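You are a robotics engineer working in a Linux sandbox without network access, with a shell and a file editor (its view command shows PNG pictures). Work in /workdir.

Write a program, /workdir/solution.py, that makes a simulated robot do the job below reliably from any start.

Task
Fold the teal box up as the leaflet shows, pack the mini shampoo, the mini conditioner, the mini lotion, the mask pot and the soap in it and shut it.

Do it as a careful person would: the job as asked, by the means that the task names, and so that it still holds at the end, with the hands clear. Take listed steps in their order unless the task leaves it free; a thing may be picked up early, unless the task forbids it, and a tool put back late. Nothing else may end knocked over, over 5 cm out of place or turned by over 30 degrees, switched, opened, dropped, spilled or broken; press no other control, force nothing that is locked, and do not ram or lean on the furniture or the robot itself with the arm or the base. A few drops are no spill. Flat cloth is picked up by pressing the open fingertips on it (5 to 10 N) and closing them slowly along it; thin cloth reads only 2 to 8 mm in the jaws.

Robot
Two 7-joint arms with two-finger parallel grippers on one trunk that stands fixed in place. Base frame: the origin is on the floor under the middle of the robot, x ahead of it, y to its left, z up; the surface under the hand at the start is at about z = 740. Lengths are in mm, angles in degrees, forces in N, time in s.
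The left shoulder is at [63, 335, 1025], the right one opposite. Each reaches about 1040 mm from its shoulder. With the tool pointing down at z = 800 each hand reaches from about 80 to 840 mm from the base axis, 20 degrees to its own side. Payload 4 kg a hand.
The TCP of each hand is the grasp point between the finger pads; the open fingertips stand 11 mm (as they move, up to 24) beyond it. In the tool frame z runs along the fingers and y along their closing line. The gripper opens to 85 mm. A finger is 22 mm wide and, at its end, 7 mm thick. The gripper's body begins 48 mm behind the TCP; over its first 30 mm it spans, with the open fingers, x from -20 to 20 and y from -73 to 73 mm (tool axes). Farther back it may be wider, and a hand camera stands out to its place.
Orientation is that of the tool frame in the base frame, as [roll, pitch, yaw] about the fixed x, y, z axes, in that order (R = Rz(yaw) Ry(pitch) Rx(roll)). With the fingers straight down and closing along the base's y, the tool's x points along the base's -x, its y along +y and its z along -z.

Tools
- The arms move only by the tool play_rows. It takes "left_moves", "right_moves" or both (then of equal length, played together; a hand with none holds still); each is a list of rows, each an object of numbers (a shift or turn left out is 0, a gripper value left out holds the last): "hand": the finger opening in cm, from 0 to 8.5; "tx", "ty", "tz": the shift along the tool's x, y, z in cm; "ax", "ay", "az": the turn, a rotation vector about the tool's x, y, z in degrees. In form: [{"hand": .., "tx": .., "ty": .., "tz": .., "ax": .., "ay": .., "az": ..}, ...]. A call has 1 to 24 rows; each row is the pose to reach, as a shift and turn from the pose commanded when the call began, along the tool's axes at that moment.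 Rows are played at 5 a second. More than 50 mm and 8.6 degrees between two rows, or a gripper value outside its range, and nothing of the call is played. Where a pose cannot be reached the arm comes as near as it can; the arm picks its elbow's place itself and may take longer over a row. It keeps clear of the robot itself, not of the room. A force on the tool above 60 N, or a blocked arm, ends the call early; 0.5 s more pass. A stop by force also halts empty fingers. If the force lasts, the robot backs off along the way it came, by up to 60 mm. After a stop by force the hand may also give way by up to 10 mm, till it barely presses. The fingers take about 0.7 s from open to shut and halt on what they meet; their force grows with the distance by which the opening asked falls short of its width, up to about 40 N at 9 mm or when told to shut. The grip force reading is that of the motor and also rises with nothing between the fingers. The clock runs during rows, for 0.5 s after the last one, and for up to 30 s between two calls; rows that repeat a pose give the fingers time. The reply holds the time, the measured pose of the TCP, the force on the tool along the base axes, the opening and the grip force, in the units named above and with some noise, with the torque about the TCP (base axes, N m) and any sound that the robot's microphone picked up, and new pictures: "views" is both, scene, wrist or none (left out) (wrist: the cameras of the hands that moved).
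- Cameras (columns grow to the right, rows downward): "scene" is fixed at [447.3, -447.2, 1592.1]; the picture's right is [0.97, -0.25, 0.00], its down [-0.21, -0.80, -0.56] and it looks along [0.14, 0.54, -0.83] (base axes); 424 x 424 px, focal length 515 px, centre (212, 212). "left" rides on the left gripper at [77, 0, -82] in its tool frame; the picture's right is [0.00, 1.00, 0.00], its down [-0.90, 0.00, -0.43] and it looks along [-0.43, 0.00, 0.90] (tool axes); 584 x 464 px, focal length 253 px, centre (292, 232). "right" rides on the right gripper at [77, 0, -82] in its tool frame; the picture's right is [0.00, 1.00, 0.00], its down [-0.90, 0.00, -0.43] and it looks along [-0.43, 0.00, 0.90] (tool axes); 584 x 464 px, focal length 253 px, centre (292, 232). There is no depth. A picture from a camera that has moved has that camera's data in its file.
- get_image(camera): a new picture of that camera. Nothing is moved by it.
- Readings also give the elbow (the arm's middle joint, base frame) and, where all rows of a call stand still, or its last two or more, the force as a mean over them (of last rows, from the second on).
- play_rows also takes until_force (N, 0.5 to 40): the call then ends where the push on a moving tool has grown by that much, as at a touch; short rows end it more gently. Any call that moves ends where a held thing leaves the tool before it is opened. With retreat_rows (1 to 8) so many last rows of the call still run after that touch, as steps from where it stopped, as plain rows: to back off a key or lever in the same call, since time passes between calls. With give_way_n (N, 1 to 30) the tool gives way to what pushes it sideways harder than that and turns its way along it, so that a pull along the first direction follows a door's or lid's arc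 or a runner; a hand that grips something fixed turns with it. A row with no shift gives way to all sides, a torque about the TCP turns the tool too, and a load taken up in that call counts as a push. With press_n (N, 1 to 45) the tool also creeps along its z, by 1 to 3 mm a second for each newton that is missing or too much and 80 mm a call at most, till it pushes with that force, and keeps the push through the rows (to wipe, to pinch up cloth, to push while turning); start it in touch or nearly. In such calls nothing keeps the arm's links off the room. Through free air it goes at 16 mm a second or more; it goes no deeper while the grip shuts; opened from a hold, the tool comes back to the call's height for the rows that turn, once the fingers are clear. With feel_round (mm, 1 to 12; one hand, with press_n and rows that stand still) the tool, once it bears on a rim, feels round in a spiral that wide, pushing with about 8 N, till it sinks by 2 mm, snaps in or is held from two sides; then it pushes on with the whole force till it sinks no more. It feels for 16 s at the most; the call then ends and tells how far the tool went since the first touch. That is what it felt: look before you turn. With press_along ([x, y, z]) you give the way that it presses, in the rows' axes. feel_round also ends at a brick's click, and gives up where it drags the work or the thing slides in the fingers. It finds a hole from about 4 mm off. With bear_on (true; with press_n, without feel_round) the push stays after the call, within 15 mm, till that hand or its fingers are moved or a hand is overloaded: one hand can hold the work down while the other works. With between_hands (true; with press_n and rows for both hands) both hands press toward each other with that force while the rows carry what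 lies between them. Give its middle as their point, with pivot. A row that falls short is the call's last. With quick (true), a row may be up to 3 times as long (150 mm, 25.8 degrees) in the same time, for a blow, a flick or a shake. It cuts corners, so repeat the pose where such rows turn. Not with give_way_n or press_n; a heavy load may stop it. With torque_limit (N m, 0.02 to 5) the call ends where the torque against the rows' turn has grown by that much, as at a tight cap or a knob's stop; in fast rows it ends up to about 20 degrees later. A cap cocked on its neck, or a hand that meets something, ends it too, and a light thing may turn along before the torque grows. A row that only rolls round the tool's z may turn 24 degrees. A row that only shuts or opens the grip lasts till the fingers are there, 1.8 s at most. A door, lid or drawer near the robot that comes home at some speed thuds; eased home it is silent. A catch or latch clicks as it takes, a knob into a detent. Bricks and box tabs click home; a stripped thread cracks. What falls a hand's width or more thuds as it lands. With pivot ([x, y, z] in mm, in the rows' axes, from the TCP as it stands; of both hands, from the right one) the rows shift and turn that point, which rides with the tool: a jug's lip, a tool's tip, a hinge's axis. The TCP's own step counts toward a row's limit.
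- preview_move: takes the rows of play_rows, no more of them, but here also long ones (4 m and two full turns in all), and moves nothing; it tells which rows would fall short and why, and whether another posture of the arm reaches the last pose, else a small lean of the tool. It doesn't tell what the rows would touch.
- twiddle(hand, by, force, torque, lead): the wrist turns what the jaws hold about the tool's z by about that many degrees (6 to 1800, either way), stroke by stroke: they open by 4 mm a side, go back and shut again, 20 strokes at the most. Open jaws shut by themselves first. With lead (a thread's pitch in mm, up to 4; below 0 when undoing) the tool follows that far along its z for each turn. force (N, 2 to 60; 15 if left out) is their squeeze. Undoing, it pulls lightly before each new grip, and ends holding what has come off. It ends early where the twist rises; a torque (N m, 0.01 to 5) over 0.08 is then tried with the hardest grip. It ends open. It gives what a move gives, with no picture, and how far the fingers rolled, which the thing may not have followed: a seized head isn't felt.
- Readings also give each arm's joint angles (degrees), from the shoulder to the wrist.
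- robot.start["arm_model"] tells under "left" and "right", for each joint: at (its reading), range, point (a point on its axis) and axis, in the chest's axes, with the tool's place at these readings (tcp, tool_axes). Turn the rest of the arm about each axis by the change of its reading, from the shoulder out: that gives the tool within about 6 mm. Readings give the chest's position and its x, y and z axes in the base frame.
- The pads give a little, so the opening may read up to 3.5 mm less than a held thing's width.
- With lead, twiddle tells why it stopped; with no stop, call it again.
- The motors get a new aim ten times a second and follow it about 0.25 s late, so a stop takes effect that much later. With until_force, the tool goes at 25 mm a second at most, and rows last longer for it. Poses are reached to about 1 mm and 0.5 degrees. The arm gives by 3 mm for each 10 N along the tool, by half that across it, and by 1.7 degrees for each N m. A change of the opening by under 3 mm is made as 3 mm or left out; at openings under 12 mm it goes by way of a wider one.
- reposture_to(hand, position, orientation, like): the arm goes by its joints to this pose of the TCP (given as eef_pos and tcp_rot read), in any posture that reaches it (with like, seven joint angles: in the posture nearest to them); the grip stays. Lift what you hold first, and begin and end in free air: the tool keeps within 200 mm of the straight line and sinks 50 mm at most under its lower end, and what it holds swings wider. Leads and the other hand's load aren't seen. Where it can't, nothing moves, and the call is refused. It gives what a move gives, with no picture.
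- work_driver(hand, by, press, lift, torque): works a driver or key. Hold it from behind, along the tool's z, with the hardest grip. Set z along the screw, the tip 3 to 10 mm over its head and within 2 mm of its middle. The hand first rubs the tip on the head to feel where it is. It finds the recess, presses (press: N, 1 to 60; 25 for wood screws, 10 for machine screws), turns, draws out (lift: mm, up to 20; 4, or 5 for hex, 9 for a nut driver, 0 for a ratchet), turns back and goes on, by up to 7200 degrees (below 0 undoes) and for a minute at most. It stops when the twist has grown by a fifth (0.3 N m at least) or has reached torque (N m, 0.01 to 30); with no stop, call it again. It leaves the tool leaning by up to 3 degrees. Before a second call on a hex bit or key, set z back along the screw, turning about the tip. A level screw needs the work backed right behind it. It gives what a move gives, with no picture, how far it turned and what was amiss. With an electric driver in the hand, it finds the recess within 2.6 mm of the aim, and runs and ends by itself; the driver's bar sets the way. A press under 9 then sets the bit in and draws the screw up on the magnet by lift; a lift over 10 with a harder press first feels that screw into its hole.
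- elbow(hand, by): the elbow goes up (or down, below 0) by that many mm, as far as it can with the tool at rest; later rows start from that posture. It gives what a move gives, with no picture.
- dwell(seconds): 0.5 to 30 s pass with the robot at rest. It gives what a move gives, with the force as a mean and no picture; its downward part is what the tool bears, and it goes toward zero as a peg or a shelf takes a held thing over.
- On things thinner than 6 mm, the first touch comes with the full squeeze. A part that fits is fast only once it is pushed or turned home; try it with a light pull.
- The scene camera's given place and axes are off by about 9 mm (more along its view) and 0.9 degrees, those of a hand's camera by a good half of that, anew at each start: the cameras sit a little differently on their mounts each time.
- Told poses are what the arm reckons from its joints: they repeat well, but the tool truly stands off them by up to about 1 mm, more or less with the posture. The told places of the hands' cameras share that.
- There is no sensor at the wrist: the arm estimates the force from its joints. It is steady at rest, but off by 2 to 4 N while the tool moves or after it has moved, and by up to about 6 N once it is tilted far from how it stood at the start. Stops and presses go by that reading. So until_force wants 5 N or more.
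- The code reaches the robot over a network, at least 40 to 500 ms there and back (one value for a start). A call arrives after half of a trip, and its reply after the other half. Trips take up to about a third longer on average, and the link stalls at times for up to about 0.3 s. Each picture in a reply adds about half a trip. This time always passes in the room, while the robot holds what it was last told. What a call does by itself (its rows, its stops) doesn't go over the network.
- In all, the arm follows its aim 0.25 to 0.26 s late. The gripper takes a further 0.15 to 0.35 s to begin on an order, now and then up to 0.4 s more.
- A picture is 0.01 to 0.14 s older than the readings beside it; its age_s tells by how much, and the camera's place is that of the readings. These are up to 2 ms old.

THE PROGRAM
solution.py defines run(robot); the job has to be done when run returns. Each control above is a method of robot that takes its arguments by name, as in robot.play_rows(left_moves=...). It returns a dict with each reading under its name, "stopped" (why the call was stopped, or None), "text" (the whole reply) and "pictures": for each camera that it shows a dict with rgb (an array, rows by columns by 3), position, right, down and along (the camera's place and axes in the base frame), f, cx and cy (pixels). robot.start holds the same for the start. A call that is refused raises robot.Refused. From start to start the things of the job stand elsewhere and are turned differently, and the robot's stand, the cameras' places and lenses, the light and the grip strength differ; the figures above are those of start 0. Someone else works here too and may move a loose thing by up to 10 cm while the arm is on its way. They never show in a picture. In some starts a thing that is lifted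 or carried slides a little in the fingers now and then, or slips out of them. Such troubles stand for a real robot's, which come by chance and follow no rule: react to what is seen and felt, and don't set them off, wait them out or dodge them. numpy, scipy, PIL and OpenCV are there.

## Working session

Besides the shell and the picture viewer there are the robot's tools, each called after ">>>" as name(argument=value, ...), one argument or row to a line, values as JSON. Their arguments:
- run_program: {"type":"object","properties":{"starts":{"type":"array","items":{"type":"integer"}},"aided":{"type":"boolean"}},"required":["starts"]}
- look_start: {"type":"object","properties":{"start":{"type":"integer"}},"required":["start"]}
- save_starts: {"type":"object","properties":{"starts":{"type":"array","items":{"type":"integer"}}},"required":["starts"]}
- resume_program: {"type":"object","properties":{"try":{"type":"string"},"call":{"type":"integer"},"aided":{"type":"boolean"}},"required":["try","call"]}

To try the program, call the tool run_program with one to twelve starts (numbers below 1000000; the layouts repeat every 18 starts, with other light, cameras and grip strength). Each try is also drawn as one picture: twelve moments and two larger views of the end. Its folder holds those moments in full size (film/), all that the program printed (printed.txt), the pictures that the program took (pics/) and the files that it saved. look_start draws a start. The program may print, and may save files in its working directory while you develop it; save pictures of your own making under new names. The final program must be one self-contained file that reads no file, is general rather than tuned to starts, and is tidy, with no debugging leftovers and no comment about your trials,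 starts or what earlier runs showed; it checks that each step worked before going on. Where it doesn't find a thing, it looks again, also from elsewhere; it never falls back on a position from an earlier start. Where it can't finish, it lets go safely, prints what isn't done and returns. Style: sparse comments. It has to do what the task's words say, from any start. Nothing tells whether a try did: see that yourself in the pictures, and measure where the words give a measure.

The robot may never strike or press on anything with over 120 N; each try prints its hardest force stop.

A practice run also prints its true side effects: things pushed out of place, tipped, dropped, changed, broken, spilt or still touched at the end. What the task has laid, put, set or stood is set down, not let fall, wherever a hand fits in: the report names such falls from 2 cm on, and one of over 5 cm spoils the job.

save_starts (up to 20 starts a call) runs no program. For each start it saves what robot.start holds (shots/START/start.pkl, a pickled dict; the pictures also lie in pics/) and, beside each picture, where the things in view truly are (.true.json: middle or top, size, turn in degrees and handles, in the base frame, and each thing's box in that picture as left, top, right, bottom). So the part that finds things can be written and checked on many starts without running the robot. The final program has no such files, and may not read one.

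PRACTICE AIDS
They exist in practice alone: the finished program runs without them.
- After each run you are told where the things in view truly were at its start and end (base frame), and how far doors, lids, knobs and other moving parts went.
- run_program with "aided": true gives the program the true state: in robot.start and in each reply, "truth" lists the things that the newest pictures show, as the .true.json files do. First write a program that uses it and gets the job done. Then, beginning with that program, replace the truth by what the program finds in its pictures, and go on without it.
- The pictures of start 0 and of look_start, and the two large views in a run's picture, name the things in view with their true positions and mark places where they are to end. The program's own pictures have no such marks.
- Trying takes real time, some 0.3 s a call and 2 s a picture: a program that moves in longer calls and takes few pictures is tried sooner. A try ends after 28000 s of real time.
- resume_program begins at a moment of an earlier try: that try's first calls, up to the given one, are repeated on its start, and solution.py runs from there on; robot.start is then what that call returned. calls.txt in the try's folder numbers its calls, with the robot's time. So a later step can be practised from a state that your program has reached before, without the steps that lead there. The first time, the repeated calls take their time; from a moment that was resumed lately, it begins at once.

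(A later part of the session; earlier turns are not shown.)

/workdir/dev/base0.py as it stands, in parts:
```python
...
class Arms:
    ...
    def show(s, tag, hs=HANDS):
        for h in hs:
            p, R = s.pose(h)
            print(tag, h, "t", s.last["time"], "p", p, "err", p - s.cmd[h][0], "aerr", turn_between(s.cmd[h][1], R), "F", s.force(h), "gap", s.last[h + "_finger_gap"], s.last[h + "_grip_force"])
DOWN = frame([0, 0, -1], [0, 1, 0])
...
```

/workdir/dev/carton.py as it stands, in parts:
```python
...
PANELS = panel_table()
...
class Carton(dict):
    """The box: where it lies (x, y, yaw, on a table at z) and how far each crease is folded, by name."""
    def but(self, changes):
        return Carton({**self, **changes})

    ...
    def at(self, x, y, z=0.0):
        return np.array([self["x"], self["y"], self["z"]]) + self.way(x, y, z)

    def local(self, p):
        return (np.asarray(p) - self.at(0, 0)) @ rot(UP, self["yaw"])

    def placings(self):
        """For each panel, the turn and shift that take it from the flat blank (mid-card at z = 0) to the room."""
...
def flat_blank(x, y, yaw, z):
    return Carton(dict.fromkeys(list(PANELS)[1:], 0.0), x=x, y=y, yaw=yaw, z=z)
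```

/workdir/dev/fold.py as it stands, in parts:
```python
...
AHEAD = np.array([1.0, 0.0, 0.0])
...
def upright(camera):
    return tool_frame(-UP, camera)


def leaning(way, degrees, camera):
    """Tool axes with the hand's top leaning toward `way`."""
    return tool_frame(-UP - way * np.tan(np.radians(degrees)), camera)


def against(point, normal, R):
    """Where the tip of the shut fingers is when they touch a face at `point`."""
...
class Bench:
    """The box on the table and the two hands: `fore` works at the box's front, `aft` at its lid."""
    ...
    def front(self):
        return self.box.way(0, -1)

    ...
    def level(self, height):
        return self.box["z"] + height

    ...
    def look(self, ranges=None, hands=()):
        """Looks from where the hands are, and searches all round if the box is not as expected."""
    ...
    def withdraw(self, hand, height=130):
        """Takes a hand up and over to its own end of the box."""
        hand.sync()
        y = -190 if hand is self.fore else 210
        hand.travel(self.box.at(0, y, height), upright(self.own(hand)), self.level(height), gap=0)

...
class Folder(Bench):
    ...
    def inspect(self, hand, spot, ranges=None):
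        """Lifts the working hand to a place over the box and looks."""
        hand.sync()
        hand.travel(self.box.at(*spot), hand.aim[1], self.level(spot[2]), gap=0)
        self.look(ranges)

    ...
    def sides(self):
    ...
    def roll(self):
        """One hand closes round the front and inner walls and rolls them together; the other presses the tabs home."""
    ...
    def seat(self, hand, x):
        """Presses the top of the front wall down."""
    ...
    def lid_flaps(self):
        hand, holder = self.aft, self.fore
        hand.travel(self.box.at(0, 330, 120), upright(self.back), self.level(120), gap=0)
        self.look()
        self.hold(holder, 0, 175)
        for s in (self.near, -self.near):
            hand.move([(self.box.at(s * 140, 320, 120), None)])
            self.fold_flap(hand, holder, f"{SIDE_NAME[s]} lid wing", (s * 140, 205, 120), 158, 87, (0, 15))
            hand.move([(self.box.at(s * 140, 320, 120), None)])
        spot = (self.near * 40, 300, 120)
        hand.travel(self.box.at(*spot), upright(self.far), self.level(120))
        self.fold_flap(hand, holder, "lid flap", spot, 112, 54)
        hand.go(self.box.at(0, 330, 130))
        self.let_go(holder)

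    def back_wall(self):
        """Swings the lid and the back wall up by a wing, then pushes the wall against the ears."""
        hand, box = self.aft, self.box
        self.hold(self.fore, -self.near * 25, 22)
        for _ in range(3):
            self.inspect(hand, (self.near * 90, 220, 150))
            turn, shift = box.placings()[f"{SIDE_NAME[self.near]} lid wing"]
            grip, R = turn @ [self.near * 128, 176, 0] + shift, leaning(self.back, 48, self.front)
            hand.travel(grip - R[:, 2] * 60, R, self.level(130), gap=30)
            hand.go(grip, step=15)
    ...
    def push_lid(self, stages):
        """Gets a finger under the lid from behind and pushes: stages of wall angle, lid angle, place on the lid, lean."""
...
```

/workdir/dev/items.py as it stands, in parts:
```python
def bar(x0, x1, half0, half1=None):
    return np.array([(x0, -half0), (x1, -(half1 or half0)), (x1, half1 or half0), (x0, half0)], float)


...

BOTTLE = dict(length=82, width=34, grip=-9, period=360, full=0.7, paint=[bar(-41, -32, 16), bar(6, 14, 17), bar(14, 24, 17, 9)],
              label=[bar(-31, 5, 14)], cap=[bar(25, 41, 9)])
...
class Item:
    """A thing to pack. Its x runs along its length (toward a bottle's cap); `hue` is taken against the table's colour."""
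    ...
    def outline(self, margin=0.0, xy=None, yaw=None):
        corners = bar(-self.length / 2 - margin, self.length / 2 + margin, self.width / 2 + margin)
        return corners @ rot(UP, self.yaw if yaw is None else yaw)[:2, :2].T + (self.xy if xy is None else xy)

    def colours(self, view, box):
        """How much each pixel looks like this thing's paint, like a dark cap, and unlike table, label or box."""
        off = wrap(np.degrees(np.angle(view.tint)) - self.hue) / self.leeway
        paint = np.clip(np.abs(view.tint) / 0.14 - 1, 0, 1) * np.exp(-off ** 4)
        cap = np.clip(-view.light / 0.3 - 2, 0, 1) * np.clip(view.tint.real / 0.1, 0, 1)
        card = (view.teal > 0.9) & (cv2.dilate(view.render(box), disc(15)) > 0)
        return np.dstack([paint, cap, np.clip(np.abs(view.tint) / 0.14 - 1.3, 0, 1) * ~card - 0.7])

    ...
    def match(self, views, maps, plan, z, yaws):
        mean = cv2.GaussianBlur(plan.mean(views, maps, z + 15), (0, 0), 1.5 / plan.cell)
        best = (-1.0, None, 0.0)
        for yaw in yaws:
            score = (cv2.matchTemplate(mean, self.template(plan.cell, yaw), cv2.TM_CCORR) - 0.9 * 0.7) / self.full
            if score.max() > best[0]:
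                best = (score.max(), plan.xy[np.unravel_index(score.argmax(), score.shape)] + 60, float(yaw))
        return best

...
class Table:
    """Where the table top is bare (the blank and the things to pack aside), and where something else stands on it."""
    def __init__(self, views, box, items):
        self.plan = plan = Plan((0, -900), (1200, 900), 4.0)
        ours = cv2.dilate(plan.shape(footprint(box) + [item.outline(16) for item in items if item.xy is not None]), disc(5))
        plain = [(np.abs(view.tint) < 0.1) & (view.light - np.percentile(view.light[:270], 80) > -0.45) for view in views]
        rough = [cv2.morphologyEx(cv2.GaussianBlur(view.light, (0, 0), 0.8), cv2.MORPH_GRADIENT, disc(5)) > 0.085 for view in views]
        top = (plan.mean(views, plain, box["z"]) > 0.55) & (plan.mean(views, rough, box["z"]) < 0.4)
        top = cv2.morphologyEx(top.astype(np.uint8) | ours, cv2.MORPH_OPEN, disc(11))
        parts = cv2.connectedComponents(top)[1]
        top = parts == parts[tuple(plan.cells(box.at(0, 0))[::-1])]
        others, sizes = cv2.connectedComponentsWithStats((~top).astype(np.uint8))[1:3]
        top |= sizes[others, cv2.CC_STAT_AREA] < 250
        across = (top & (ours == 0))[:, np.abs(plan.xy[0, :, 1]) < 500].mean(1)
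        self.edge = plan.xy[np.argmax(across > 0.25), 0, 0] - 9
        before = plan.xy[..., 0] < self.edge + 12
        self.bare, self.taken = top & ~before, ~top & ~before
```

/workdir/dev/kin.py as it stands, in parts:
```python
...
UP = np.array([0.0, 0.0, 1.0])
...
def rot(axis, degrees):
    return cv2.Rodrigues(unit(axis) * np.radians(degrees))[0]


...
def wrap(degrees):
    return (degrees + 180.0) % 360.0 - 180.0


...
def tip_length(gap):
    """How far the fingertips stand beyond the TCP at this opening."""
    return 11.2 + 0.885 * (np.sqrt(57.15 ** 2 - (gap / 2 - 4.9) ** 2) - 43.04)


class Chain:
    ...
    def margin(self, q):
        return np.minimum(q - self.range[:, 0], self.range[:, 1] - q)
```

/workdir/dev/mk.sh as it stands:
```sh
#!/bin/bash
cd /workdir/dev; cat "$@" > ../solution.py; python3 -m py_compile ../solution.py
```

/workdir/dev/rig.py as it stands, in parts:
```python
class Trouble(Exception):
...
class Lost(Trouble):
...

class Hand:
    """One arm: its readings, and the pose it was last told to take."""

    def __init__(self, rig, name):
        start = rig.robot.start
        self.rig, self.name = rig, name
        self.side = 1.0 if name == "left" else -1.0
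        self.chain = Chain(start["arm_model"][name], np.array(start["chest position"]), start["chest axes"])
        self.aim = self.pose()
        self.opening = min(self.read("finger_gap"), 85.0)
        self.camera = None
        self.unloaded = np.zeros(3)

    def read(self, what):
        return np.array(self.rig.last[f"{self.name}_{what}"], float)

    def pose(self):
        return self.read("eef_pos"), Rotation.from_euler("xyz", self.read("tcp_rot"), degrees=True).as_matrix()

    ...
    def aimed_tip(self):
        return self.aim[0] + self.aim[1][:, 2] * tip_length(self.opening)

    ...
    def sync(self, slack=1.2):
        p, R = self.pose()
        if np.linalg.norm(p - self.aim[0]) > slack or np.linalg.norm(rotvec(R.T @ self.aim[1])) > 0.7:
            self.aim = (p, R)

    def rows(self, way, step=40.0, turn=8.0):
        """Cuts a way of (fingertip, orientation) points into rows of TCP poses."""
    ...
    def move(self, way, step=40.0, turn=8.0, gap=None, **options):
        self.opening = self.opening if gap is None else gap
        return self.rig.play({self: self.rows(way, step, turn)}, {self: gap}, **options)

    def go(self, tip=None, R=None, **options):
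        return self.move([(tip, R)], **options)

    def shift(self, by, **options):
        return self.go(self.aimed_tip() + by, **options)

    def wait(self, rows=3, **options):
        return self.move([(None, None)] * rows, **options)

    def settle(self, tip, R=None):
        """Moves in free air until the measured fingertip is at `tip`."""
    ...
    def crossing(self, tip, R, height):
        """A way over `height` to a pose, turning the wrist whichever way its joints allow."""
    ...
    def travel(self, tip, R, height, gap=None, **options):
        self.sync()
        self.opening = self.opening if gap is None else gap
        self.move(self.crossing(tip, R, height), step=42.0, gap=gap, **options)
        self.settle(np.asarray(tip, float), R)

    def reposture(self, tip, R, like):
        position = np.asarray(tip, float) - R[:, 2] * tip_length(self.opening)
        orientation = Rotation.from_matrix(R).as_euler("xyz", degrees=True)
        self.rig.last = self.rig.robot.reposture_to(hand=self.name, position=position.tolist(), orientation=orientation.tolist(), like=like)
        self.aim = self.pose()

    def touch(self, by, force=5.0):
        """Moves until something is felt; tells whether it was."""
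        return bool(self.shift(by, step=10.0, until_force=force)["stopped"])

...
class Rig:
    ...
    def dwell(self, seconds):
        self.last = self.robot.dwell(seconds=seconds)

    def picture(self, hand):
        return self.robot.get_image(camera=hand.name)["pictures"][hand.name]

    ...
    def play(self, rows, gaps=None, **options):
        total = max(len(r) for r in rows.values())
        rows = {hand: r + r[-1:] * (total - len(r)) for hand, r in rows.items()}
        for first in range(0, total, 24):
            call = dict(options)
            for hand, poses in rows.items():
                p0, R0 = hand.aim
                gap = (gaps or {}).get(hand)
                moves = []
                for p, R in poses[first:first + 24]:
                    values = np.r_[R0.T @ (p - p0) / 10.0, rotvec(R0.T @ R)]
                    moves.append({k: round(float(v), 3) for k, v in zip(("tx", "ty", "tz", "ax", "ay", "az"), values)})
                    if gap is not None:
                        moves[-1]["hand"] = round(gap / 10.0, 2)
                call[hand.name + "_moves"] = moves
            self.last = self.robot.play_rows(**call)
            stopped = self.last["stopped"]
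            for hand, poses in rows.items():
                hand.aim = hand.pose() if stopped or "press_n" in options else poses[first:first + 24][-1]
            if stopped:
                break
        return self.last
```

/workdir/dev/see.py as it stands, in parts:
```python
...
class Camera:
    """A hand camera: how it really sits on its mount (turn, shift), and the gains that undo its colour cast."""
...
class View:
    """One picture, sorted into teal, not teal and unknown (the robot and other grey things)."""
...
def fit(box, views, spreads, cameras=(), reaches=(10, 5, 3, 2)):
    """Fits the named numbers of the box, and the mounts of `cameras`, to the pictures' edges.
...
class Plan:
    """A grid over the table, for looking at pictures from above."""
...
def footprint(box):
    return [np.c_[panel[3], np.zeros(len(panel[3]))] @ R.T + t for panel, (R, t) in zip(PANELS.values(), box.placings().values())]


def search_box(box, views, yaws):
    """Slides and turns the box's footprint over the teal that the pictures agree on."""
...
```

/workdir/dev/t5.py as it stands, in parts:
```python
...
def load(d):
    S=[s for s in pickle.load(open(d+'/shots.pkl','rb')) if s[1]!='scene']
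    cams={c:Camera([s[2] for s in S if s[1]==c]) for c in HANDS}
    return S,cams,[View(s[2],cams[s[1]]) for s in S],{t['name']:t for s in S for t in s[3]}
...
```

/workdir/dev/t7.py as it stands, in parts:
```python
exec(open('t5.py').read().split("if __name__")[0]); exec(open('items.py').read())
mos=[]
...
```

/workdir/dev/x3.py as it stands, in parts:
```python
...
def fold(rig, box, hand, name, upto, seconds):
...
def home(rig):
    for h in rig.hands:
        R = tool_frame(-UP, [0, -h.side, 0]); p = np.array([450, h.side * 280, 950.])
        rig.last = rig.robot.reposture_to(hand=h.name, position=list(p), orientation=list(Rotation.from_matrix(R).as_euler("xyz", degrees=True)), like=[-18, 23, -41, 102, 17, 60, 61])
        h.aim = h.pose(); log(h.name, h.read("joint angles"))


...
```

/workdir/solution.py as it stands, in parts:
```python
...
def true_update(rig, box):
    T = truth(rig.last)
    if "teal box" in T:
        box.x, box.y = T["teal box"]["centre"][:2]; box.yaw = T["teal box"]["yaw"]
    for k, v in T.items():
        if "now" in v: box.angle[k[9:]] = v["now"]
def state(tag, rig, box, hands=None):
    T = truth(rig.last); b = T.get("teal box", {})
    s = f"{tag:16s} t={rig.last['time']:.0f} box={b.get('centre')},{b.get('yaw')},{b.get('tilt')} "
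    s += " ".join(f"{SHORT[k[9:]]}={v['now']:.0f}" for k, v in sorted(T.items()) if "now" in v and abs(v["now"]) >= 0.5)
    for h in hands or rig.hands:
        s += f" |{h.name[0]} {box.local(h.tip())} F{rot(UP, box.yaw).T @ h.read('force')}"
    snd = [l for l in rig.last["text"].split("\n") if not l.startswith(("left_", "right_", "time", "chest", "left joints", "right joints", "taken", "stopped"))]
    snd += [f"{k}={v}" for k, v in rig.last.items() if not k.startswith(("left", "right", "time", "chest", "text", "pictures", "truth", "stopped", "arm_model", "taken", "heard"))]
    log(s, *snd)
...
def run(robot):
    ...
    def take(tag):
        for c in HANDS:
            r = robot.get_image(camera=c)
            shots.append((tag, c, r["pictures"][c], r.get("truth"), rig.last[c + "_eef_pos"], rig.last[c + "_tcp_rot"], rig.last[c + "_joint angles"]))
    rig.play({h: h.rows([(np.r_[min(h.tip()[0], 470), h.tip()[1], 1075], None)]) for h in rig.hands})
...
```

```bash
cd /workdir/dev; python3 - <<'EOF'
import re
s=open('items.py').read()
s=s.replace('''BOTTLE = dict(''','''def reach(xy):
    """How far a place on the table is from the nearer shoulder."""
    return np.hypot(xy[..., 0] - SHOULDER[0], np.abs(xy[..., 1]) - SHOULDER[1])


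SHOULDER = np.array([63.0, 335.0])
BOTTLE = dict(''')
s=s.replace('''    def colours(self, view, box):''','''    def distance(self, xy):
        if self.period == 1:
            return np.linalg.norm(xy - self.xy, axis=-1) - self.width / 2
        beyond = np.abs((xy - self.xy) @ rot(UP, self.yaw)[:2, :2]) - [self.length / 2, self.width / 2]
        return np.linalg.norm(np.maximum(beyond, 0), axis=-1) + np.minimum(beyond.max(-1), 0)

    def colours(self, view, box):''')
s=s.replace('''/ self.full
            if score.max()''','''/ self.full
            score[reach(plan.xy[:score.shape[0], :score.shape[1]] + 60) > 830] = -1.0
            if score.max()''')
s=s.replace('''        self.bare, self.taken = top & ~before, ~top & ~before
''','''        self.bare, self.taken = top & ~before, ~top & ~before
        self.free = self.distances(self.taken)

    def distances(self, mask):
        return cv2.distanceTransform((mask == 0).astype(np.uint8), cv2.DIST_L2, 5) * self.plan.cell

    def room(self, xy):
        """How far these places are from whatever else stands on the table."""
        cells = np.clip(self.plan.cells(xy), 0, np.array(self.free.shape[::-1]) - 1)
        return self.free[cells[..., 1], cells[..., 0]]
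''')
open('items.py','w').write(s)

s=open('rig.py').read()
s=s.replace('''class Hand:''','''class Slipped(Trouble):
    pass


class Hand:''')
s=s.replace('''        self.unloaded = np.zeros(3)
''','''        self.unloaded = np.zeros(3)
        self.holding = False
''')
s=s.replace('''                hand.aim = hand.pose() if stopped or "press_n" in options else poses[first:first + 24][-1]
''','''                hand.aim = hand.pose() if stopped or "press_n" in options else poses[first:first + 24][-1]
                if hand.holding and (hand.read("finger_gap") < 15 or "held thing" in (stopped or "")):
                    hand.holding = False
                    raise Slipped("a thing slipped out of the fingers")
''')
open('rig.py','w').write(s)
EOF
cat > job.py <<'EOF'


SURVEY_POSTURE = [-18, 23, -41, 90, 17, 75, 130]
WORK_POSTURE = [-18, 23, -41, 102, 17, 60, 61]
WORK_AREAS = [((-205, -140), (205, 280)), ((-125, -195), (125, 325)), ((-45, -250), (45, 450))]
PLACES = [(-48, 35), (48, 35), (-58, -22), (12, -21), (71, -21)]
HOVER, CARRY, OVER_WALL, OVER_LID = 100.0, 38.0, 75.0, 215.0


def rectangle(low, high):
    return [(low[0], low[1]), (high[0], low[1]), (high[0], high[1]), (low[0], high[1])]


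def between(start, end, share):
    """The box part of the way from one place to another, turning about the blank's middle."""
    middle = start.at(0, 65) + (end.at(0, 65) - start.at(0, 65)) * share
    box = start.but({"yaw": start["yaw"] + wrap(end["yaw"] - start["yaw"]) * share})
    x, y, _ = middle - box.way(0, 65)
    return box.but({"x": x, "y": y})


class Handler(Folder):
    """Finds things, and moves the loose ones about the table."""

    headroom = HOVER

    def together(self, height, camera, y=290):
        """Both hands go to mirrored places; `camera` is the cameras' side, as (ahead, outward)."""
        self.rig.play({hand: hand.rows([(np.array([470, hand.side * y, self.level(height)]), upright([camera[0], camera[1] * hand.side, 0])),
                                        (None, None)], turn=22 if abs(hand.tip()[2] - self.level(height)) < 5 else 8) for hand in self.rig.hands})

    def take_posture(self, height, camera, like):
        waiting = [self.rig.right, self.rig.left]
        for hand in waiting * 2:
            if hand in waiting:
                try:
                    hand.reposture([470, hand.side * 290, self.level(height)], upright([camera[0], camera[1] * hand.side, 0]), like)
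                    waiting.remove(hand)
                except self.rig.robot.Refused:
                    pass
        if waiting:
            raise Trouble("the arms cannot get into their working posture")

    def survey(self):
        """Looks all round from two heights; finds the blank, the things to pack, the table's edge and what else is there."""
        rig, box = self.rig, self.box
        for hand in rig.hands:
            hand.opening = 0.0
        rig.play({hand: hand.rows([(np.r_[min(hand.tip()[0], 470), hand.tip()[1], self.level(335)], None)]) for hand in rig.hands},
                 dict.fromkeys(rig.hands, 0.0))
        self.take_posture(325, (-0.9, -0.45), SURVEY_POSTURE)
        pictures = {hand: [rig.picture(hand)] for hand in rig.hands}
        for height, camera in ((325, (0.3, -1)), (325, (1, 0.3)), (325, (0, 1)), (190, (0, 1)), (190, (1, 0)), (190, (0.3, -1))):
            self.together(height, camera)
            for hand in rig.hands:
                pictures[hand].append(rig.picture(hand))
        self.take_posture(220, (0, -1), WORK_POSTURE)
        self.together(220, (1, 0), 330)
        for hand in rig.hands:
            hand.camera = Camera(pictures[hand])
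        views = [View(picture, hand.camera) for hand in rig.hands for picture in pictures[hand]]
        search_box(box, views, np.arange(0, 360, 3))
        found, expected = sum(fit(box, views, dict(x=20, y=20, yaw=5), [hand.camera for hand in rig.hands], (16, 10, 6, 3, 2, 2))[1].values())
        if found < max(100, 0.6 * expected):
            raise Lost("the flat box is not to be seen")
        for item in self.items:
            item.find(views, box, box["z"], (150, -700), (900, 700))
        self.table = Table(views, box, self.items)
        self.fore, self.aft = rig.hands if self.front[1] > 0 else rig.hands[::-1]

    def rest(self, *hands):
        for hand in hands or self.rig.hands:
            hand.travel([440, hand.side * 340, self.level(220)], upright(AHEAD), self.level(self.headroom), gap=0)

    def seek(self, item):
        """Looks for a thing over the whole table, from several sides."""
        self.rest()
        views = []
        for camera in ((1, 0), (0.3, -1), (-0.6, -1), (0.3, -1), (1, 0), (0.3, 1)):
            self.together(325, camera)
            views += self.rig.views()
            if max(item.find(seen, self.box, self.box["z"], (150, -700), (900, 700)) for seen in [views]) > 0.7:
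                break
        self.rest()
        if item.xy is None:
            raise Lost(f"the {item.name} is not to be seen")

    def hand_for(self, item):
        return self.rig.left if item.xy[1] > self.box["y"] else self.rig.right

    def walls(self, xy):
        """How far places are from the walls of the folded box."""
        beyond = np.abs((xy - self.box.at(0, 2)[:2]) @ rot(UP, self.box["yaw"])[:2, :2]) - [116, 72]
        return np.abs(np.linalg.norm(np.maximum(beyond, 0), axis=-1) + np.minimum(beyond.max(-1), 0))

    def grip(self, hand, item):
        """The best way to take a thing: how cramped it is, the place on the table, and the tool's axes."""
        others = [other for other in self.items if other is not item and other.xy is not None]
        options = []
        for yaw in item.yaw + np.arange(0, 360, 180 if item.period > 1 else 15):
            for offset in (0, 10, -10)[:1 + 2 * (item.period > 1)]:
                turn = rot(UP, yaw)
                spot = item.xy + (item.grip + offset) * rot(UP, item.yaw)[:2, 0]
                fingers = spot + np.array([(x, y * (item.width / 2 + 16)) for x in (-9, 0, 9) for y in (1, -1)]) @ turn[:2, :2].T
                body = spot + np.array([(70, 0), (0, 75), (0, -75)]) @ turn[:2, :2].T
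                cramped = sum(max(0, 8 - other.distance(fingers).min()) for other in others)
                if self.headroom == OVER_LID:
                    cramped += max(0, 10 - self.walls(fingers).min())
                cost = 20 * cramped + 5 * max(0, 15 - self.table.room(body).min()) + abs(offset) + abs(wrap(yaw + 25 * hand.side)) / 5
                options.append((cost, cramped, spot, upright(turn[:, 0])))
        _, cramped, spot, R = min(options, key=lambda option: option[0])
        if reach(spot) > 700:
            outward = np.r_[spot - SHOULDER * [1, hand.side], 0]
            R = rot(np.cross(outward, UP), (reach(spot) - 685) / 5) @ R
        return cramped, spot, R

    def approach(self, item):
        """Brings a hand over a thing and looks at it closely, until it is seen where it is expected."""
        for attempt in range(8):
            if item.xy is None:
                self.seek(item)
            hand = self.hand_for(item)
            self.rest(*(other for other in self.rig.hands if other is not hand))
            _, spot, R = self.grip(hand, item)
            height = max(HOVER + 25 * (attempt // 3), self.headroom * (np.abs(self.box.local(np.r_[spot, 0])[:2] - [0, 110]) < 200).all())
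            hand.travel(np.r_[spot, self.level(height)], R, self.level(self.headroom), gap=70)
            xy, yaw = item.xy, item.yaw
            score = item.find(self.rig.views(hand), self.box, self.box["z"], xy - 130, xy + 130)
            if score > 0.7 - 0.04 * attempt and np.linalg.norm(item.xy - xy) < 20 and abs(wrap((item.yaw - yaw) * 360 / item.period)) < 40 * 360 / item.period:
                return hand
            if score < 0.4:
                item.xy = None
        raise Lost(f"the {item.name} is not to be seen from close by")

    def pick(self, item):
        """Takes a thing up; gives the hand, and the thing's place and turn in the tool's axes."""
        for _ in range(4):
            hand = self.approach(item)
            _, spot, R = self.grip(hand, item)
            inside = self.inside(item)
            low = 7 + 3 * inside + abs(R[2, 1]) * item.width / 2
            hand.travel(np.r_[spot, self.level(HOVER)], R, self.level(HOVER), gap=item.width + (12 if inside else 20))
            hand.go(np.r_[spot, self.level(62 if inside else 34)], step=20)
            if not hand.touch(np.r_[spot, self.level(low)] - hand.aimed_tip(), 8):
                hand.wait(4, gap=12)
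                if hand.read("finger_gap") > 16:
                    hand.holding = True
                    return hand, np.r_[item.xy - spot, -low], R
            hand.wait(2, gap=item.width + 16)
            hand.go(np.r_[spot, self.level(HOVER)], step=20)
        raise Trouble(f"the {item.name} cannot be gripped")

    def inside(self, item):
        return self.headroom == OVER_LID and item.xy is not None and (np.abs(self.box.local(np.r_[item.xy, 0])[:2]) < [104, 60]).all()

    def set_down(self, hand, item, height):
        """Lowers the held thing until it bears on something, and lets go."""
        hand.touch(UP * (self.level(height - 1.5) - hand.aimed_tip()[2]), 5)
        hand.holding = False
        hand.wait(3, gap=float(hand.read("finger_gap")) + 9)
        hand.go(np.r_[hand.aimed_tip()[:2], self.level(HOVER)], step=15)

    def park(self, item, keep_off):
        """Moves a thing to the nearest free place within easy reach that is not in `keep_off`."""
        table = self.table
        hand, offset, R = self.pick(item)
        xy = table.plan.xy
        free = (table.distances(~table.bare) > 70) & (table.distances(keep_off) > 55) & (reach(xy) < 640) & (reach(xy) > 250)
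        free &= (xy[..., 1] - self.box["y"]) * hand.side > 0
        for other in self.items:
            if other is not item and other.xy is not None:
                free &= other.distance(xy) > 75
        goal = xy[free][np.linalg.norm(xy[free] - item.xy, axis=1).argmin()] if free.any() else item.xy
        try:
            hand.shift(UP * (CARRY - 7), step=12)
            hand.move([(np.r_[goal - offset[:2], hand.aimed_tip()[2]], None), (np.r_[goal - offset[:2], self.level(12 - offset[2])], None)], step=25)
            self.set_down(hand, item, -offset[2])
            item.xy = goal
        except Slipped:
            self.after_slip(hand, item)

    def after_slip(self, hand, item):
        item.xy = hand.tip()[:2]
        hand.go(np.r_[hand.aimed_tip()[:2], self.level(HOVER + 30)], step=20)
        hand.wait(3, gap=70)
        item.find(self.rig.views(hand), self.box, self.box["z"], item.xy - 130, item.xy + 130)

    def work_place(self):
        """Where to fold the blank: across the robot, well within reach, its near flaps wholly on the table or wholly off it."""
        box, table = self.box, self.table
        yaw, middle = (180.0, 65.0) if self.fore is self.rig.left else (0.0, -65.0)
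        options = []
        for x in table.edge + np.r_[131, 205:340:10]:
            for y in middle + np.arange(-40, 41, 20):
                goal = box.but({"x": x, "y": y, "yaw": yaw})
                far_side = np.array([(x + 185, goal.at(0, along)[1]) for along in range(-120, 331, 15)])
                swept = np.concatenate([corners for share in (0.2, 0.4, 0.6, 0.8) for corners in footprint(between(box, goal, share))])
                cost = abs(x - 450) * (1 + 2 * (x < 420 or x > 510)) + abs(y - middle) + 25 * (x < table.edge + 150)
                cost += 6 * max(0, 55 - table.room(far_side).min()) + 20 * max(0, 8 - table.room(swept).min())
                options.append((cost, goal))
        return min(options, key=lambda option: option[0])[1]

    def clear_way(self, goal):
        """Moves the things that lie where the blank will slide or the hands will work."""
        plan = self.table.plan
        for _ in range(12):
            swept = plan.shape([corners for share in np.linspace(0, 1, 13) for corners in footprint(between(self.box, goal, share))])
            needed = swept | plan.shape([[goal.at(*corner) for corner in rectangle(*area)] for area in WORK_AREAS])
            in_way = [item for item in self.items if item.xy is not None and (plan.shape([item.outline(8)]) & needed).any()]
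            if not in_way:
                return
            self.park(in_way[0], needed)
        raise Trouble("there is no room to fold the box")

    def slide(self, goal):
        """Slides the blank under two fingertips."""
        box, start = self.box, Carton(self.box)
        spots = {}
        for hand, y in ((self.fore, -30), (self.aft, 225)):
            spots[hand] = (next((x for x in (0, -self.near * 45) if box.at(x, y)[0] > self.table.edge + 45), -self.near * 90), y)
            hand.travel(box.at(*spots[hand], HOVER), upright(self.far), self.level(HOVER), gap=0)
        self.look()
        if np.linalg.norm(box.at(0, 65) - start.at(0, 65)) > 15:
            return
        start = Carton(box)

        def poses(hand, share, height):
            there = between(start, goal, share)
            return there.at(*spots[hand], height), rot(UP, there["yaw"] - start["yaw"]) @ upright(start.way(-self.near, 0))

        for way, step in (([(0, 15)], 30), ([(0, 0), (0, 0)], 6), ([(share, 0) for share in np.linspace(0.1, 1, 10)] + [(1, 0)], 12), ([(1, 15), (1, HOVER + 40)], 20)):
            self.rig.play({hand: hand.rows([poses(hand, *point) for point in way], step, 3) for hand in spots})
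        box.update(goal)
        self.look()

    def make_room(self):
        for item in self.items:
            if item.xy is None:
                self.seek(item)
        for _ in range(5):
            goal = self.work_place()
            self.clear_way(goal)
            if (np.abs([self.box["x"] - goal["x"], self.box["y"] - goal["y"], wrap(self.box["yaw"] - goal["yaw"])]) < [6, 22, 2]).all():
                break
            self.slide(goal)
        else:
            raise Trouble("the blank does not slide to where it can be folded")
        self.withdraw(self.fore)
        self.withdraw(self.aft)


class Job(Handler):
    """Packs the folded box and shuts it."""

    def place_for(self, item, wanted):
        """The free place in the box that is nearest to the one wanted, with room for the fingers."""
        limit = 106 - item.length / 2
        spots = np.array([(x, y) for x in np.arange(-limit, limit + 1, 2) for y in np.arange(-22, 36, 3)])
        shape = np.concatenate([np.linspace(a, b, 7) for a, b in zip(item.outline(3, (0, 0), 0), np.roll(item.outline(3, (0, 0), 0), 1, 0))]
                               + [[(0, 0)], bar(-11, 11, item.width / 2 + 15)])
        points = (spots[:, None] + shape) @ rot(UP, self.box["yaw"])[:2, :2].T + self.box.at(0, 0)[:2]
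        cost = np.linalg.norm(spots - wanted, axis=1)
        for other in self.items:
            if other is not item and self.inside(other):
                cost += 30 * np.maximum(-other.distance(points).min(1), 0)
        return spots[cost.argmin()]

    def stow(self, item, wanted):
        box = self.box
        hand, offset, R = self.pick(item)
        if R[2, 2] > -0.999:
            raise Trouble("leaning")
        goal = upright(self.far)
        spin = goal @ R.T
        offset = spin @ offset
        x, y, _ = box.local(hand.aimed_tip())
        far = -self.near
        try:
            if y > 110:
                stops = [(x, y, CARRY)] + [(far * 178, 330, CARRY)] * int(x * far < 178 and y > 250) + [(far * 178, 190, CARRY), (far * 178, 110, OVER_WALL), (far * 140, 55, OVER_WALL)]
            elif y < -190:
                stops = [(x, y, CARRY), (x * 0.5, -190, CARRY), (wanted[0], -135, OVER_WALL)]
            else:
                stops = [(x, y, OVER_WALL), (x, y, OVER_WALL)]
            hand.go(box.at(*stops[0]), step=12)
            hand.move(hand.crossing(box.at(*stops[1]), goal, 0) + [(box.at(*stop), None) for stop in stops[2:]], step=25)
            hand.go(box.at(*wanted, OVER_WALL) - offset * [1, 1, 0], step=25)
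            self.look()
            spot = box.at(*self.place_for(item, wanted))
            hand.settle(spot - offset * [1, 1, 0] + OVER_WALL * UP, upright(self.far))
            self.set_down(hand, item, 10)
            item.xy, item.yaw = spot[:2], item.yaw + np.degrees(np.arctan2(spin[1, 0], spin[0, 0]))
            hand.go(box.at(0, -5, 135), gap=70)
            if item.find(self.rig.views(hand), box, box["z"] + 3, item.xy - 60, item.xy + 60) < 0.4:
                item.xy = None
            return True
        except Slipped:
            self.after_slip(hand, item)
            return False

    def pack(self):
        self.headroom = OVER_LID
        self.rest()
        for item, wanted in zip(self.items, PLACES):
            for _ in range(6):
                if self.stow(item, wanted) and self.inside(item):
                    break
            else:
                raise Trouble(f"the {item.name} does not get into the box")
        self.rest()

    def corner(self, rise, flap, down):
        """Where two fingertips 42 mm apart touch the flap and the lid, which stands `rise` degrees open, and their slant."""
        placed = self.box.but({"back wall": 90.0, "lid": 90.0 - rise, "lid flap": flap}).placings()
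        (flap_turn, flap_shift), (lid_turn, lid_shift) = placed["lid flap"], placed["lid"]
        low = flap_turn @ [0, 270.6 + down, -1.5] + flap_shift
        _, along, depth = lid_turn.T @ (low - lid_shift)
        high = lid_turn @ [0, along - np.sqrt(42 ** 2 - (depth + 1.5) ** 2), -1.5] + lid_shift
        return low, high, np.degrees(np.arctan2((high - low)[2], (high - low) @ self.back))

    def cap(self, *stage):
        low, high, slant = self.corner(*stage)
        return (low + high) / 2, leaning(self.front, slant, self.far)

    def swing_lid(self):
        """One hand braces the front wall while the other pushes the lid up and over."""
        fore, box = self.fore, self.box
        R = leaning(self.front, 50, self.far)
        fore.travel(against(box.at(0, -79, 34), self.front, R) + 10 * self.front, R, self.level(130), gap=0)
        fore.shift(10 * self.back, step=5)
        stages = ((22, 0, 118, 55), (35, 3, 118, 55), (45, 6, 118, 50), (55, 15, 118, 45), (65, 20, 105, 45), (78, 22, 90, 45),
                  (88, 28, 75, 45), (90, 40, 65, 45), (90, 50, 62, 48), (90, 60, 62, 50), (90, 67, 62, 50))
        self.push_lid(stages)
        fore.shift(self.front * 40, step=10)

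    def tuck(self):
        """One hand takes the lid's front corner, bends the flap in behind the front wall and presses the lid home."""
        fore, aft, box = self.fore, self.aft, self.box
        rest = box["lid flap"]
        tip, R = self.cap(28, rest - 15, 18)
        fore.go(box.at(0, -130, 125), R, gap=42)
        fore.go(tip + 8 * UP)
        fore.move([self.cap(24, rest - 10, 18)], step=5)
        R = leaning(self.back, 35, self.back)
        stop = against(box.at(0, 78, 44), self.back, R)
        aft.shift(8 * UP + 8 * self.back, step=5)
        aft.move([(box.at(0, 110, 75), R), (stop + 25 * self.back, None)])
        aft.go(stop, step=6)
        stages = ((23, 65, 20), (22, 75, 22), (21, 85, 23), (21, 95, 24), (21, 106, 24), (18, 106, 24), (15, 104, 22), (12, 100, 17))
        for stage in stages:
            fore.move([self.cap(*stage)], step=5, turn=4)
        _, high, slant = self.corner(*stages[-1])
        for tilt in slant * np.array([2 / 3, 1 / 3, 0]):
            across = self.back * np.cos(np.radians(tilt)) + UP * np.sin(np.radians(tilt))
            fore.go(high - across * 21, leaning(self.front, tilt, self.far))
        fore.go(high + (box.at(0, -41, 53) - high) * 1.1 - self.back * 21, step=3)
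        self.rig.dwell(4)
        aft.shift(self.back * 30, step=6)
        fore.sync()
        fore.shift(12 * UP, step=3)
        fore.shift(60 * UP + self.front * 60)

    def shut(self):
        box = self.box
        self.look()
        self.seat(self.fore, 0)
        self.inspect(self.fore, (0, -110, 150), {"back wall": (10, 60), "lid flap": (30, 100)})
        self.swing_lid()
        self.tuck()
        box.update({"back wall": 90.0, "lid": 88.0, "lid flap": 90.0})
        self.withdraw(self.fore, 150)
        self.withdraw(self.aft, 150)
        self.look({"lid": (40, 92), "back wall": (40, 92)})
        self.rest()
EOF
cat > dbg.py <<'EOF'


import sys, pickle, os, time, traceback
np.set_printoptions(precision=0, suppress=True, linewidth=250)
_LOG = open("log.txt", "w")
def log(*a): print(*a, file=_LOG, flush=True)
SHORT = {k: "".join(w[0] for w in k.split()) for k in PANELS}
def fmt(v): return "(" + ",".join("%.0f" % x for x in v) + ")"

class Spy:
    """Counts and logs the calls."""
    def __init__(self, robot, count=0):
        self._r, self.start, self.Refused, self.count, self.job, self.T, self.shown = robot, robot.start, robot.Refused, count, None, {}, {}
        self.T.update({t["name"]: t for t in robot.start.get("truth", [])})
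    def __getattr__(self, name):
        f = getattr(self._r, name)
        def call(**kw):
            self.count += 1
            try:
                r = f(**kw)
            except self.Refused as e:
                log(self.count, name, "REFUSED", str(e)[:200]); raise
            self.T.update({t["name"]: t for t in r.get("truth", [])})
            self.note(name, kw, r)
            return r
        return call
    def true_box(self):
        b = self.T.get("teal box")
        if not b: return None
        box = flat_blank(*b["centre"][:2], b["yaw"], 740.0)
        box.update({k[9:]: v["now"] for k, v in self.T.items() if "now" in v and k.startswith("teal box ")})
        return box
    def changes(self):
        out, tb = [], self.true_box()
        if tb is None: return ""
        now = {SHORT.get(k, k): v for k, v in tb.items()}; now["tilt"] = self.T["teal box"].get("tilt", 0)
        for k, v in now.items():
            if abs(v - self.shown.get(k, 0)) >= 1.5:
                self.shown[k] = v; out.append("%s=%.0f" % (k, v))
        for k, v in self.T.items():
            if not k.startswith("teal") and "centre" in v:
                c = np.array(v["centre"] + [v.get("tilt", 0)])
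                if k in self.shown and np.abs(c - self.shown[k]).max() >= 3: out.append(k.split()[-1] + fmt(c))
                if k not in self.shown or np.abs(c - self.shown[k]).max() >= 3: self.shown[k] = c
        return " ".join(out)
    def note(self, name, kw, r):
        if name == "get_image": return
        fr = [f for f in traceback.extract_stack()[:-2] if f.name not in ("play", "move", "go", "shift", "wait", "<lambda>", "<module>", "run", "dwell", "call", "<listcomp>") and f.filename.endswith("solution.py")]
        s = "%d t%.0f %s" % (self.count, r["time"], ">".join(f.name for f in fr[-2:]) + ":%d" % fr[-1].lineno if fr else "")
        box = self.job.box
        for h in self.job.rig.hands:
            if h.name + "_moves" in kw or kw.get("hand") == h.name or np.linalg.norm(r[h.name + "_force"]) > 7:
                R = Rotation.from_euler("xyz", r[h.name + "_tcp_rot"], degrees=True).as_matrix()
                gap = r[h.name + "_finger_gap"]
                s += " %s%s" % (h.name[0].upper() if h.name + "_moves" in kw else h.name[0], fmt(box.local(np.array(r[h.name + "_eef_pos"]) + R[:, 2] * tip_length(max(gap, 0)))))
                F = rot(UP, box["yaw"]).T @ r[h.name + "_force"]
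                if np.linalg.norm(F) > 4.5: s += "F" + fmt(F)
                if gap > 3: s += "g%.0f" % gap
                m = h.chain.margin(np.array(r[h.name + "_joint angles"]))
                if m.min() < 4: s += " LIMIT%d" % m.argmin()
        if r.get("stopped"): s += " STOP:" + str(r["stopped"])[:70]
        if r.get("heard"): s += " HEARD:" + str(r["heard"])[:70]
        extra = [l for l in r["text"].split("\n") if not l.startswith(("left_", "right_", "time", "chest", "left joints", "right joints", "taken", "stopped", "heard"))]
        log(s, self.changes(), *[e[:110] for e in extra])

def spy_on_vision(spy):
    refit, find = Bench.refit, Item.find
    def refit2(self, views, ranges):
        t0 = time.time(); ok = refit(self, views, ranges); tb = spy.true_box(); b = self.box
        s = "   SEE %s %d/%d %.1fs" % ("ok" if ok else "BAD", *sum(self.support.values()), time.time() - t0)
        if tb:
            s += " err" + fmt([b["x"] - tb["x"], b["y"] - tb["y"], wrap(b["yaw"] - tb["yaw"])])
            s += " " + " ".join("%s=%.0f/%.0f" % (SHORT[k], b[k], tb[k]) for k in list(PANELS)[1:] if k in ranges or abs(b[k] - tb[k]) > 4)
        else:
            s += " at" + fmt([b["x"], b["y"], b["yaw"]]) + " " + " ".join("%s=%.0f" % (SHORT[k], b[k]) for k in ranges)
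        log(s, spy.changes()); return ok
    def find2(self, views, box, z, low, high):
        score = find(self, views, box, z, low, high); t = spy.T.get(self.name)
        s = "   FIND %s %.2f" % (self.name, score)
        if self.xy is not None:
            s += " at" + fmt([*self.xy, self.yaw])
            if t: s += " err" + fmt([*(self.xy - t["centre"][:2]), (self.yaw - t["yaw"] - 90 * bool(self.cap) + self.period / 2) % self.period - self.period / 2])
        log(s); return score
    Bench.refit, Item.find = refit2, find2

def save(job, spy, tag):
    hands = {h.name: {k: v for k, v in vars(h).items() if k not in ("rig", "camera", "chain")} | {"camera": vars(h.camera)} for h in job.rig.hands}
    table = {k: v for k, v in vars(job.table).items() if k != "plan"}
    rest = {k: v for k, v in vars(job).items() if k not in ("rig", "table", "items", "box", "fore", "aft")}
    pickle.dump(dict(count=spy.count, hands=hands, table=table, items=[vars(i) for i in job.items], box=dict(job.box), fore=job.fore.name, rest=rest,
                     start={k: v for k, v in spy.first.items() if k != "pictures"}, last={k: v for k, v in job.rig.last.items() if k != "pictures"}, T=spy.T), open(f"state_{tag}.pkl", "wb"))

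def restore(robot, path):
    S = pickle.load(open(path, "rb"))
    spy = Spy(robot, S["count"]); spy.start = spy.first = S["start"]; spy.T = S["T"]
    job = Job(spy); job.rig.last = S["last"]
    vars(job).update(S["rest"])
    for h in job.rig.hands:
        cam = Camera.__new__(Camera); vars(cam).update(S["hands"][h.name].pop("camera")); vars(h).update(S["hands"][h.name]); h.camera = cam
    job.table = Table.__new__(Table); vars(job.table).update(S["table"]); job.table.plan = Plan((0, -900), (1200, 900), 4.0)
    for i, v in zip(job.items, S["items"]): i.xy, i.yaw = v["xy"], v["yaw"]
    job.box.update(S["box"])
    job.fore, job.aft = job.rig.hands if S["fore"] == "left" else job.rig.hands[::-1]
    return spy, job

STEPS = "survey make_room sides ears front_wall roll lid_flaps back_wall pack shut".split()

def run(robot):
    steps = STEPS[STEPS.index(FIRST):STEPS.index(LAST) + 1]
    if FIRST == "survey":
        spy = Spy(robot); spy.first = robot.start; job = Job(spy)
    else:
        spy, job = restore(robot, f"/workdir/runs/{FROM}/state_{FIRST}.pkl")
    spy.job = job; spy_on_vision(spy)
    try:
        for step in steps:
            if step != "survey": save(job, spy, step)
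            log("=====", step, "after call", spy.count)
            getattr(job, step)()
            if step == "survey": log("   box", fmt([job.box["x"], job.box["y"], job.box["yaw"]]), "edge", job.table.edge, "goal", fmt(list(job.work_place()[k] for k in ("x", "y", "yaw"))))
        save(job, spy, (STEPS + ["end"])[STEPS.index(LAST) + 1])
        log("===== DONE", spy.count, job.rig.last["time"])
    except Exception as e:
        log("===== FAILED", spy.count, "".join(traceback.format_exception(e)[-4:]))
    for c in ("left", "right", "scene"): spy.get_image(camera=c)
    spy.shown = {}; log("END", spy.changes())
EOF
cat > go.sh <<'EOF'
#!/bin/bash
# go.sh FIRST LAST [run folder]
cd /workdir/dev
echo "FIRST, LAST, FROM = '$1', '$2', '$3'" > cfg.py
./mk.sh kin.py rig.py carton.py see.py items.py fold.py job.py dbg.py cfg.py
[ -n "$3" ] && grep "===== $1" ../runs/$3/log.txt
true
EOF
chmod +x go.sh; ./go.sh survey front_wall; wc ../solution.py
```

```text
 1589  9496 78020 ../solution.py
```

>>> run_program(
  starts=[8],
  aided=true,
)

```text
start 8: the program ran to its end; ended at 23 s after 29 calls; force stops 0; side effects: none; picture: runs/049_start8/film.png
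truly, at the start (base frame, mm): teal box middle [466.0, 74.0, 741.0], turned 177.0 degrees; mini shampoo middle [488.0, 313.0, 750.0], turned 100.0 degrees; teal box inside top [466.0, 72.0, 743.0], turned 177.0 degrees; mini conditioner middle [642.0, 406.0, 750.0], turned 118.0 degrees; mini lotion middle [642.0, -330.0, 750.0], turned 2.0 degrees; mask pot middle [451.0, 391.0, 751.0], turned 144.0 degrees; soap middle [347.0, -370.0, 750.0], turned -76.0 degrees; teal box left lid wing middle [587.0, -135.0, 741.0], turned to 0.0 degrees (shut 90.0, open 0.0); teal box lid middle [456.0, -125.0, 741.0], turned to 0.0 degrees (shut 90.0, open 0.0); teal box lid flap middle [451.0, -218.0, 741.0], turned to 0.0 degrees (shut 90.0, open 0.0); teal box inner wall middle [474.0, 233.0, 741.0], turned to -0.0 degrees (shut 90.0, open 0.0); teal box back wall middle [461.0, -29.0, 741.0], turned to -0.0 degrees (shut 90.0, open 0.0); teal box left back ear middle [603.0, -35.0, 741.0], turned to 0.0 degrees (shut 90.0, open 0.0); teal box wall top middle [473.0, 205.0, 741.0], turned to -0.0 degrees (shut 90.0, open 0.0); teal box front wall middle [471.0, 176.0, 741.0], turned to -0.0 degrees (shut 90.0, open 0.0); teal box right front ear middle [329.0, 183.0, 741.0], turned to -0.0 degrees (shut 90.0, open 0.0)
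truly, at the end (base frame, mm): teal box middle [466.0, 74.0, 741.0], turned 177.0 degrees; mini shampoo middle [488.0, 313.0, 750.0], turned 100.0 degrees; teal box inside top [466.0, 72.0, 743.0], turned 177.0 degrees; mini conditioner middle [642.0, 406.0, 750.0], turned 118.0 degrees; mini lotion middle [642.0, -330.0, 750.0], turned 2.0 degrees; mask pot middle [451.0, 391.0, 751.0], turned 144.0 degrees; soap middle [347.0, -370.0, 750.0], turned -76.0 degrees; teal box inner wall middle [474.0, 233.0, 741.0], turned to -0.0 degrees (shut 90.0, open 0.0); teal box lid flap middle [451.0, -218.0, 741.0], turned to 0.0 degrees (shut 90.0, open 0.0); teal box wall top middle [473.0, 205.0, 741.0], turned to -0.0 degrees (shut 90.0, open 0.0); teal box front wall middle [471.0, 176.0, 741.0], turned to -0.0 degrees (shut 90.0, open 0.0); teal box lid middle [456.0, -125.0, 741.0], turned to 0.0 degrees (shut 90.0, open 0.0); teal box right front ear middle [329.0, 183.0, 741.0], turned to -0.0 degrees (shut 90.0, open 0.0); teal box left front ear middle [613.0, 169.0, 741.0], turned to -0.0 degrees (shut 90.0, open 0.0); teal box left lid wing middle [587.0, -135.0, 741.0], turned to 0.0 degrees (shut 90.0, open 0.0); teal box right lid wing middle [324.0, -122.0, 741.0], turned to 0.0 degrees (shut 90.0, open 0.0)
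truly, parts that move: teal box left lid wing turns from 90 (shut) to 0 (open) degrees: 0 at the start, 0 to 0 on the way, 0 at the end; teal box lid turns from 90 (shut) to 0 (open) degrees: 0 at the start, 0 to 0 on the way, 0 at the end; teal box lid flap turns from 90 (shut) to 0 (open) degrees: 0 at the start, 0 to 0 on the way, 0 at the end; teal box inner wall turns from 90 (shut) to 0 (open) degrees: -0 at the start, -0 to -0 on the way, -0 at the end; teal box back wall turns from 90 (shut) to 0 (open) degrees: -0 at the start, -0 to -0 on the way, -0 at the end; teal box left back ear turns from 90 (shut) to 0 (open) degrees: 0 at the start, 0 to 0 on the way, 0 at the end; teal box wall top turns from 90 (shut) to 0 (open) degrees: -0 at the start, -0 to -0 on the way, -0 at the end; teal box front wall turns from 90 (shut) to 0 (open) degrees: -0 at the start, -0 to -0 on the way, -0 at the end
```

```bash
cd /workdir/dev; cat > show.sh <<'EOF'
#!/bin/bash
# show.sh [sed expression] [run folder]
cd /workdir/runs; d=${2:-$(ls | tail -1)}; echo $d; cut -c1-230 $d/log.txt | sed -n "${1:-p}"
EOF
./show.sh
```

```text
049_start8
===== survey after call 0
1 t1 survey:1137 L(454,298,335) R(470,-144,335) x=466 y=74 yaw=177 z=740
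2 t3 take_posture>reposture:205 r(470,-290,325) 
3 t6 take_posture>reposture:205 l(470,291,325) 
6 t8 survey>together:1117 L(470,289,325) R(470,-290,325) 
9 t11 survey>together:1117 L(470,289,325) R(470,-290,325) 
12 t13 survey>together:1117 L(471,289,325) R(470,-290,325) 
15 t15 survey>together:1117 L(471,290,190) R(470,-290,190) 
18 t17 survey>together:1117 L(471,290,190) R(471,-289,190) 
21 t19 survey>together:1117 L(471,290,190) R(471,-289,190) 
24 t21 take_posture>reposture:205 r(470,-290,220) 
25 t22 take_posture>reposture:205 l(471,290,220) 
26 play_rows REFUSED row 1 steps farther than a row can; nothing moved
===== FAILED 26   File "solution.py", line 1482, in call
    r = f(**kw)
           ~~~~~~~~~~~~^^
Refused: row 1 steps farther than a row can; nothing moved

END x=466 y=74 yaw=177 z=740
```

```bash
cd /workdir/dev; python3 - <<'EOF'
s=open('job.py').read()
a=s.index('        self.rig.play({hand: hand.rows([(np.array([470'); b=s.index('    def take_posture')
s=s[:a]+'''        rows = {}
        for hand in self.rig.hands:
            tip, R = np.array([470, hand.side * y, self.level(height)]), upright([camera[0], camera[1] * hand.side, 0])
            rows[hand] = hand.rows([(tip, R), (tip, R)])
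        self.rig.play(rows)

'''+s[b:]
open('job.py','w').write(s)
EOF
./go.sh survey front_wall
```

```text
(no output)
```

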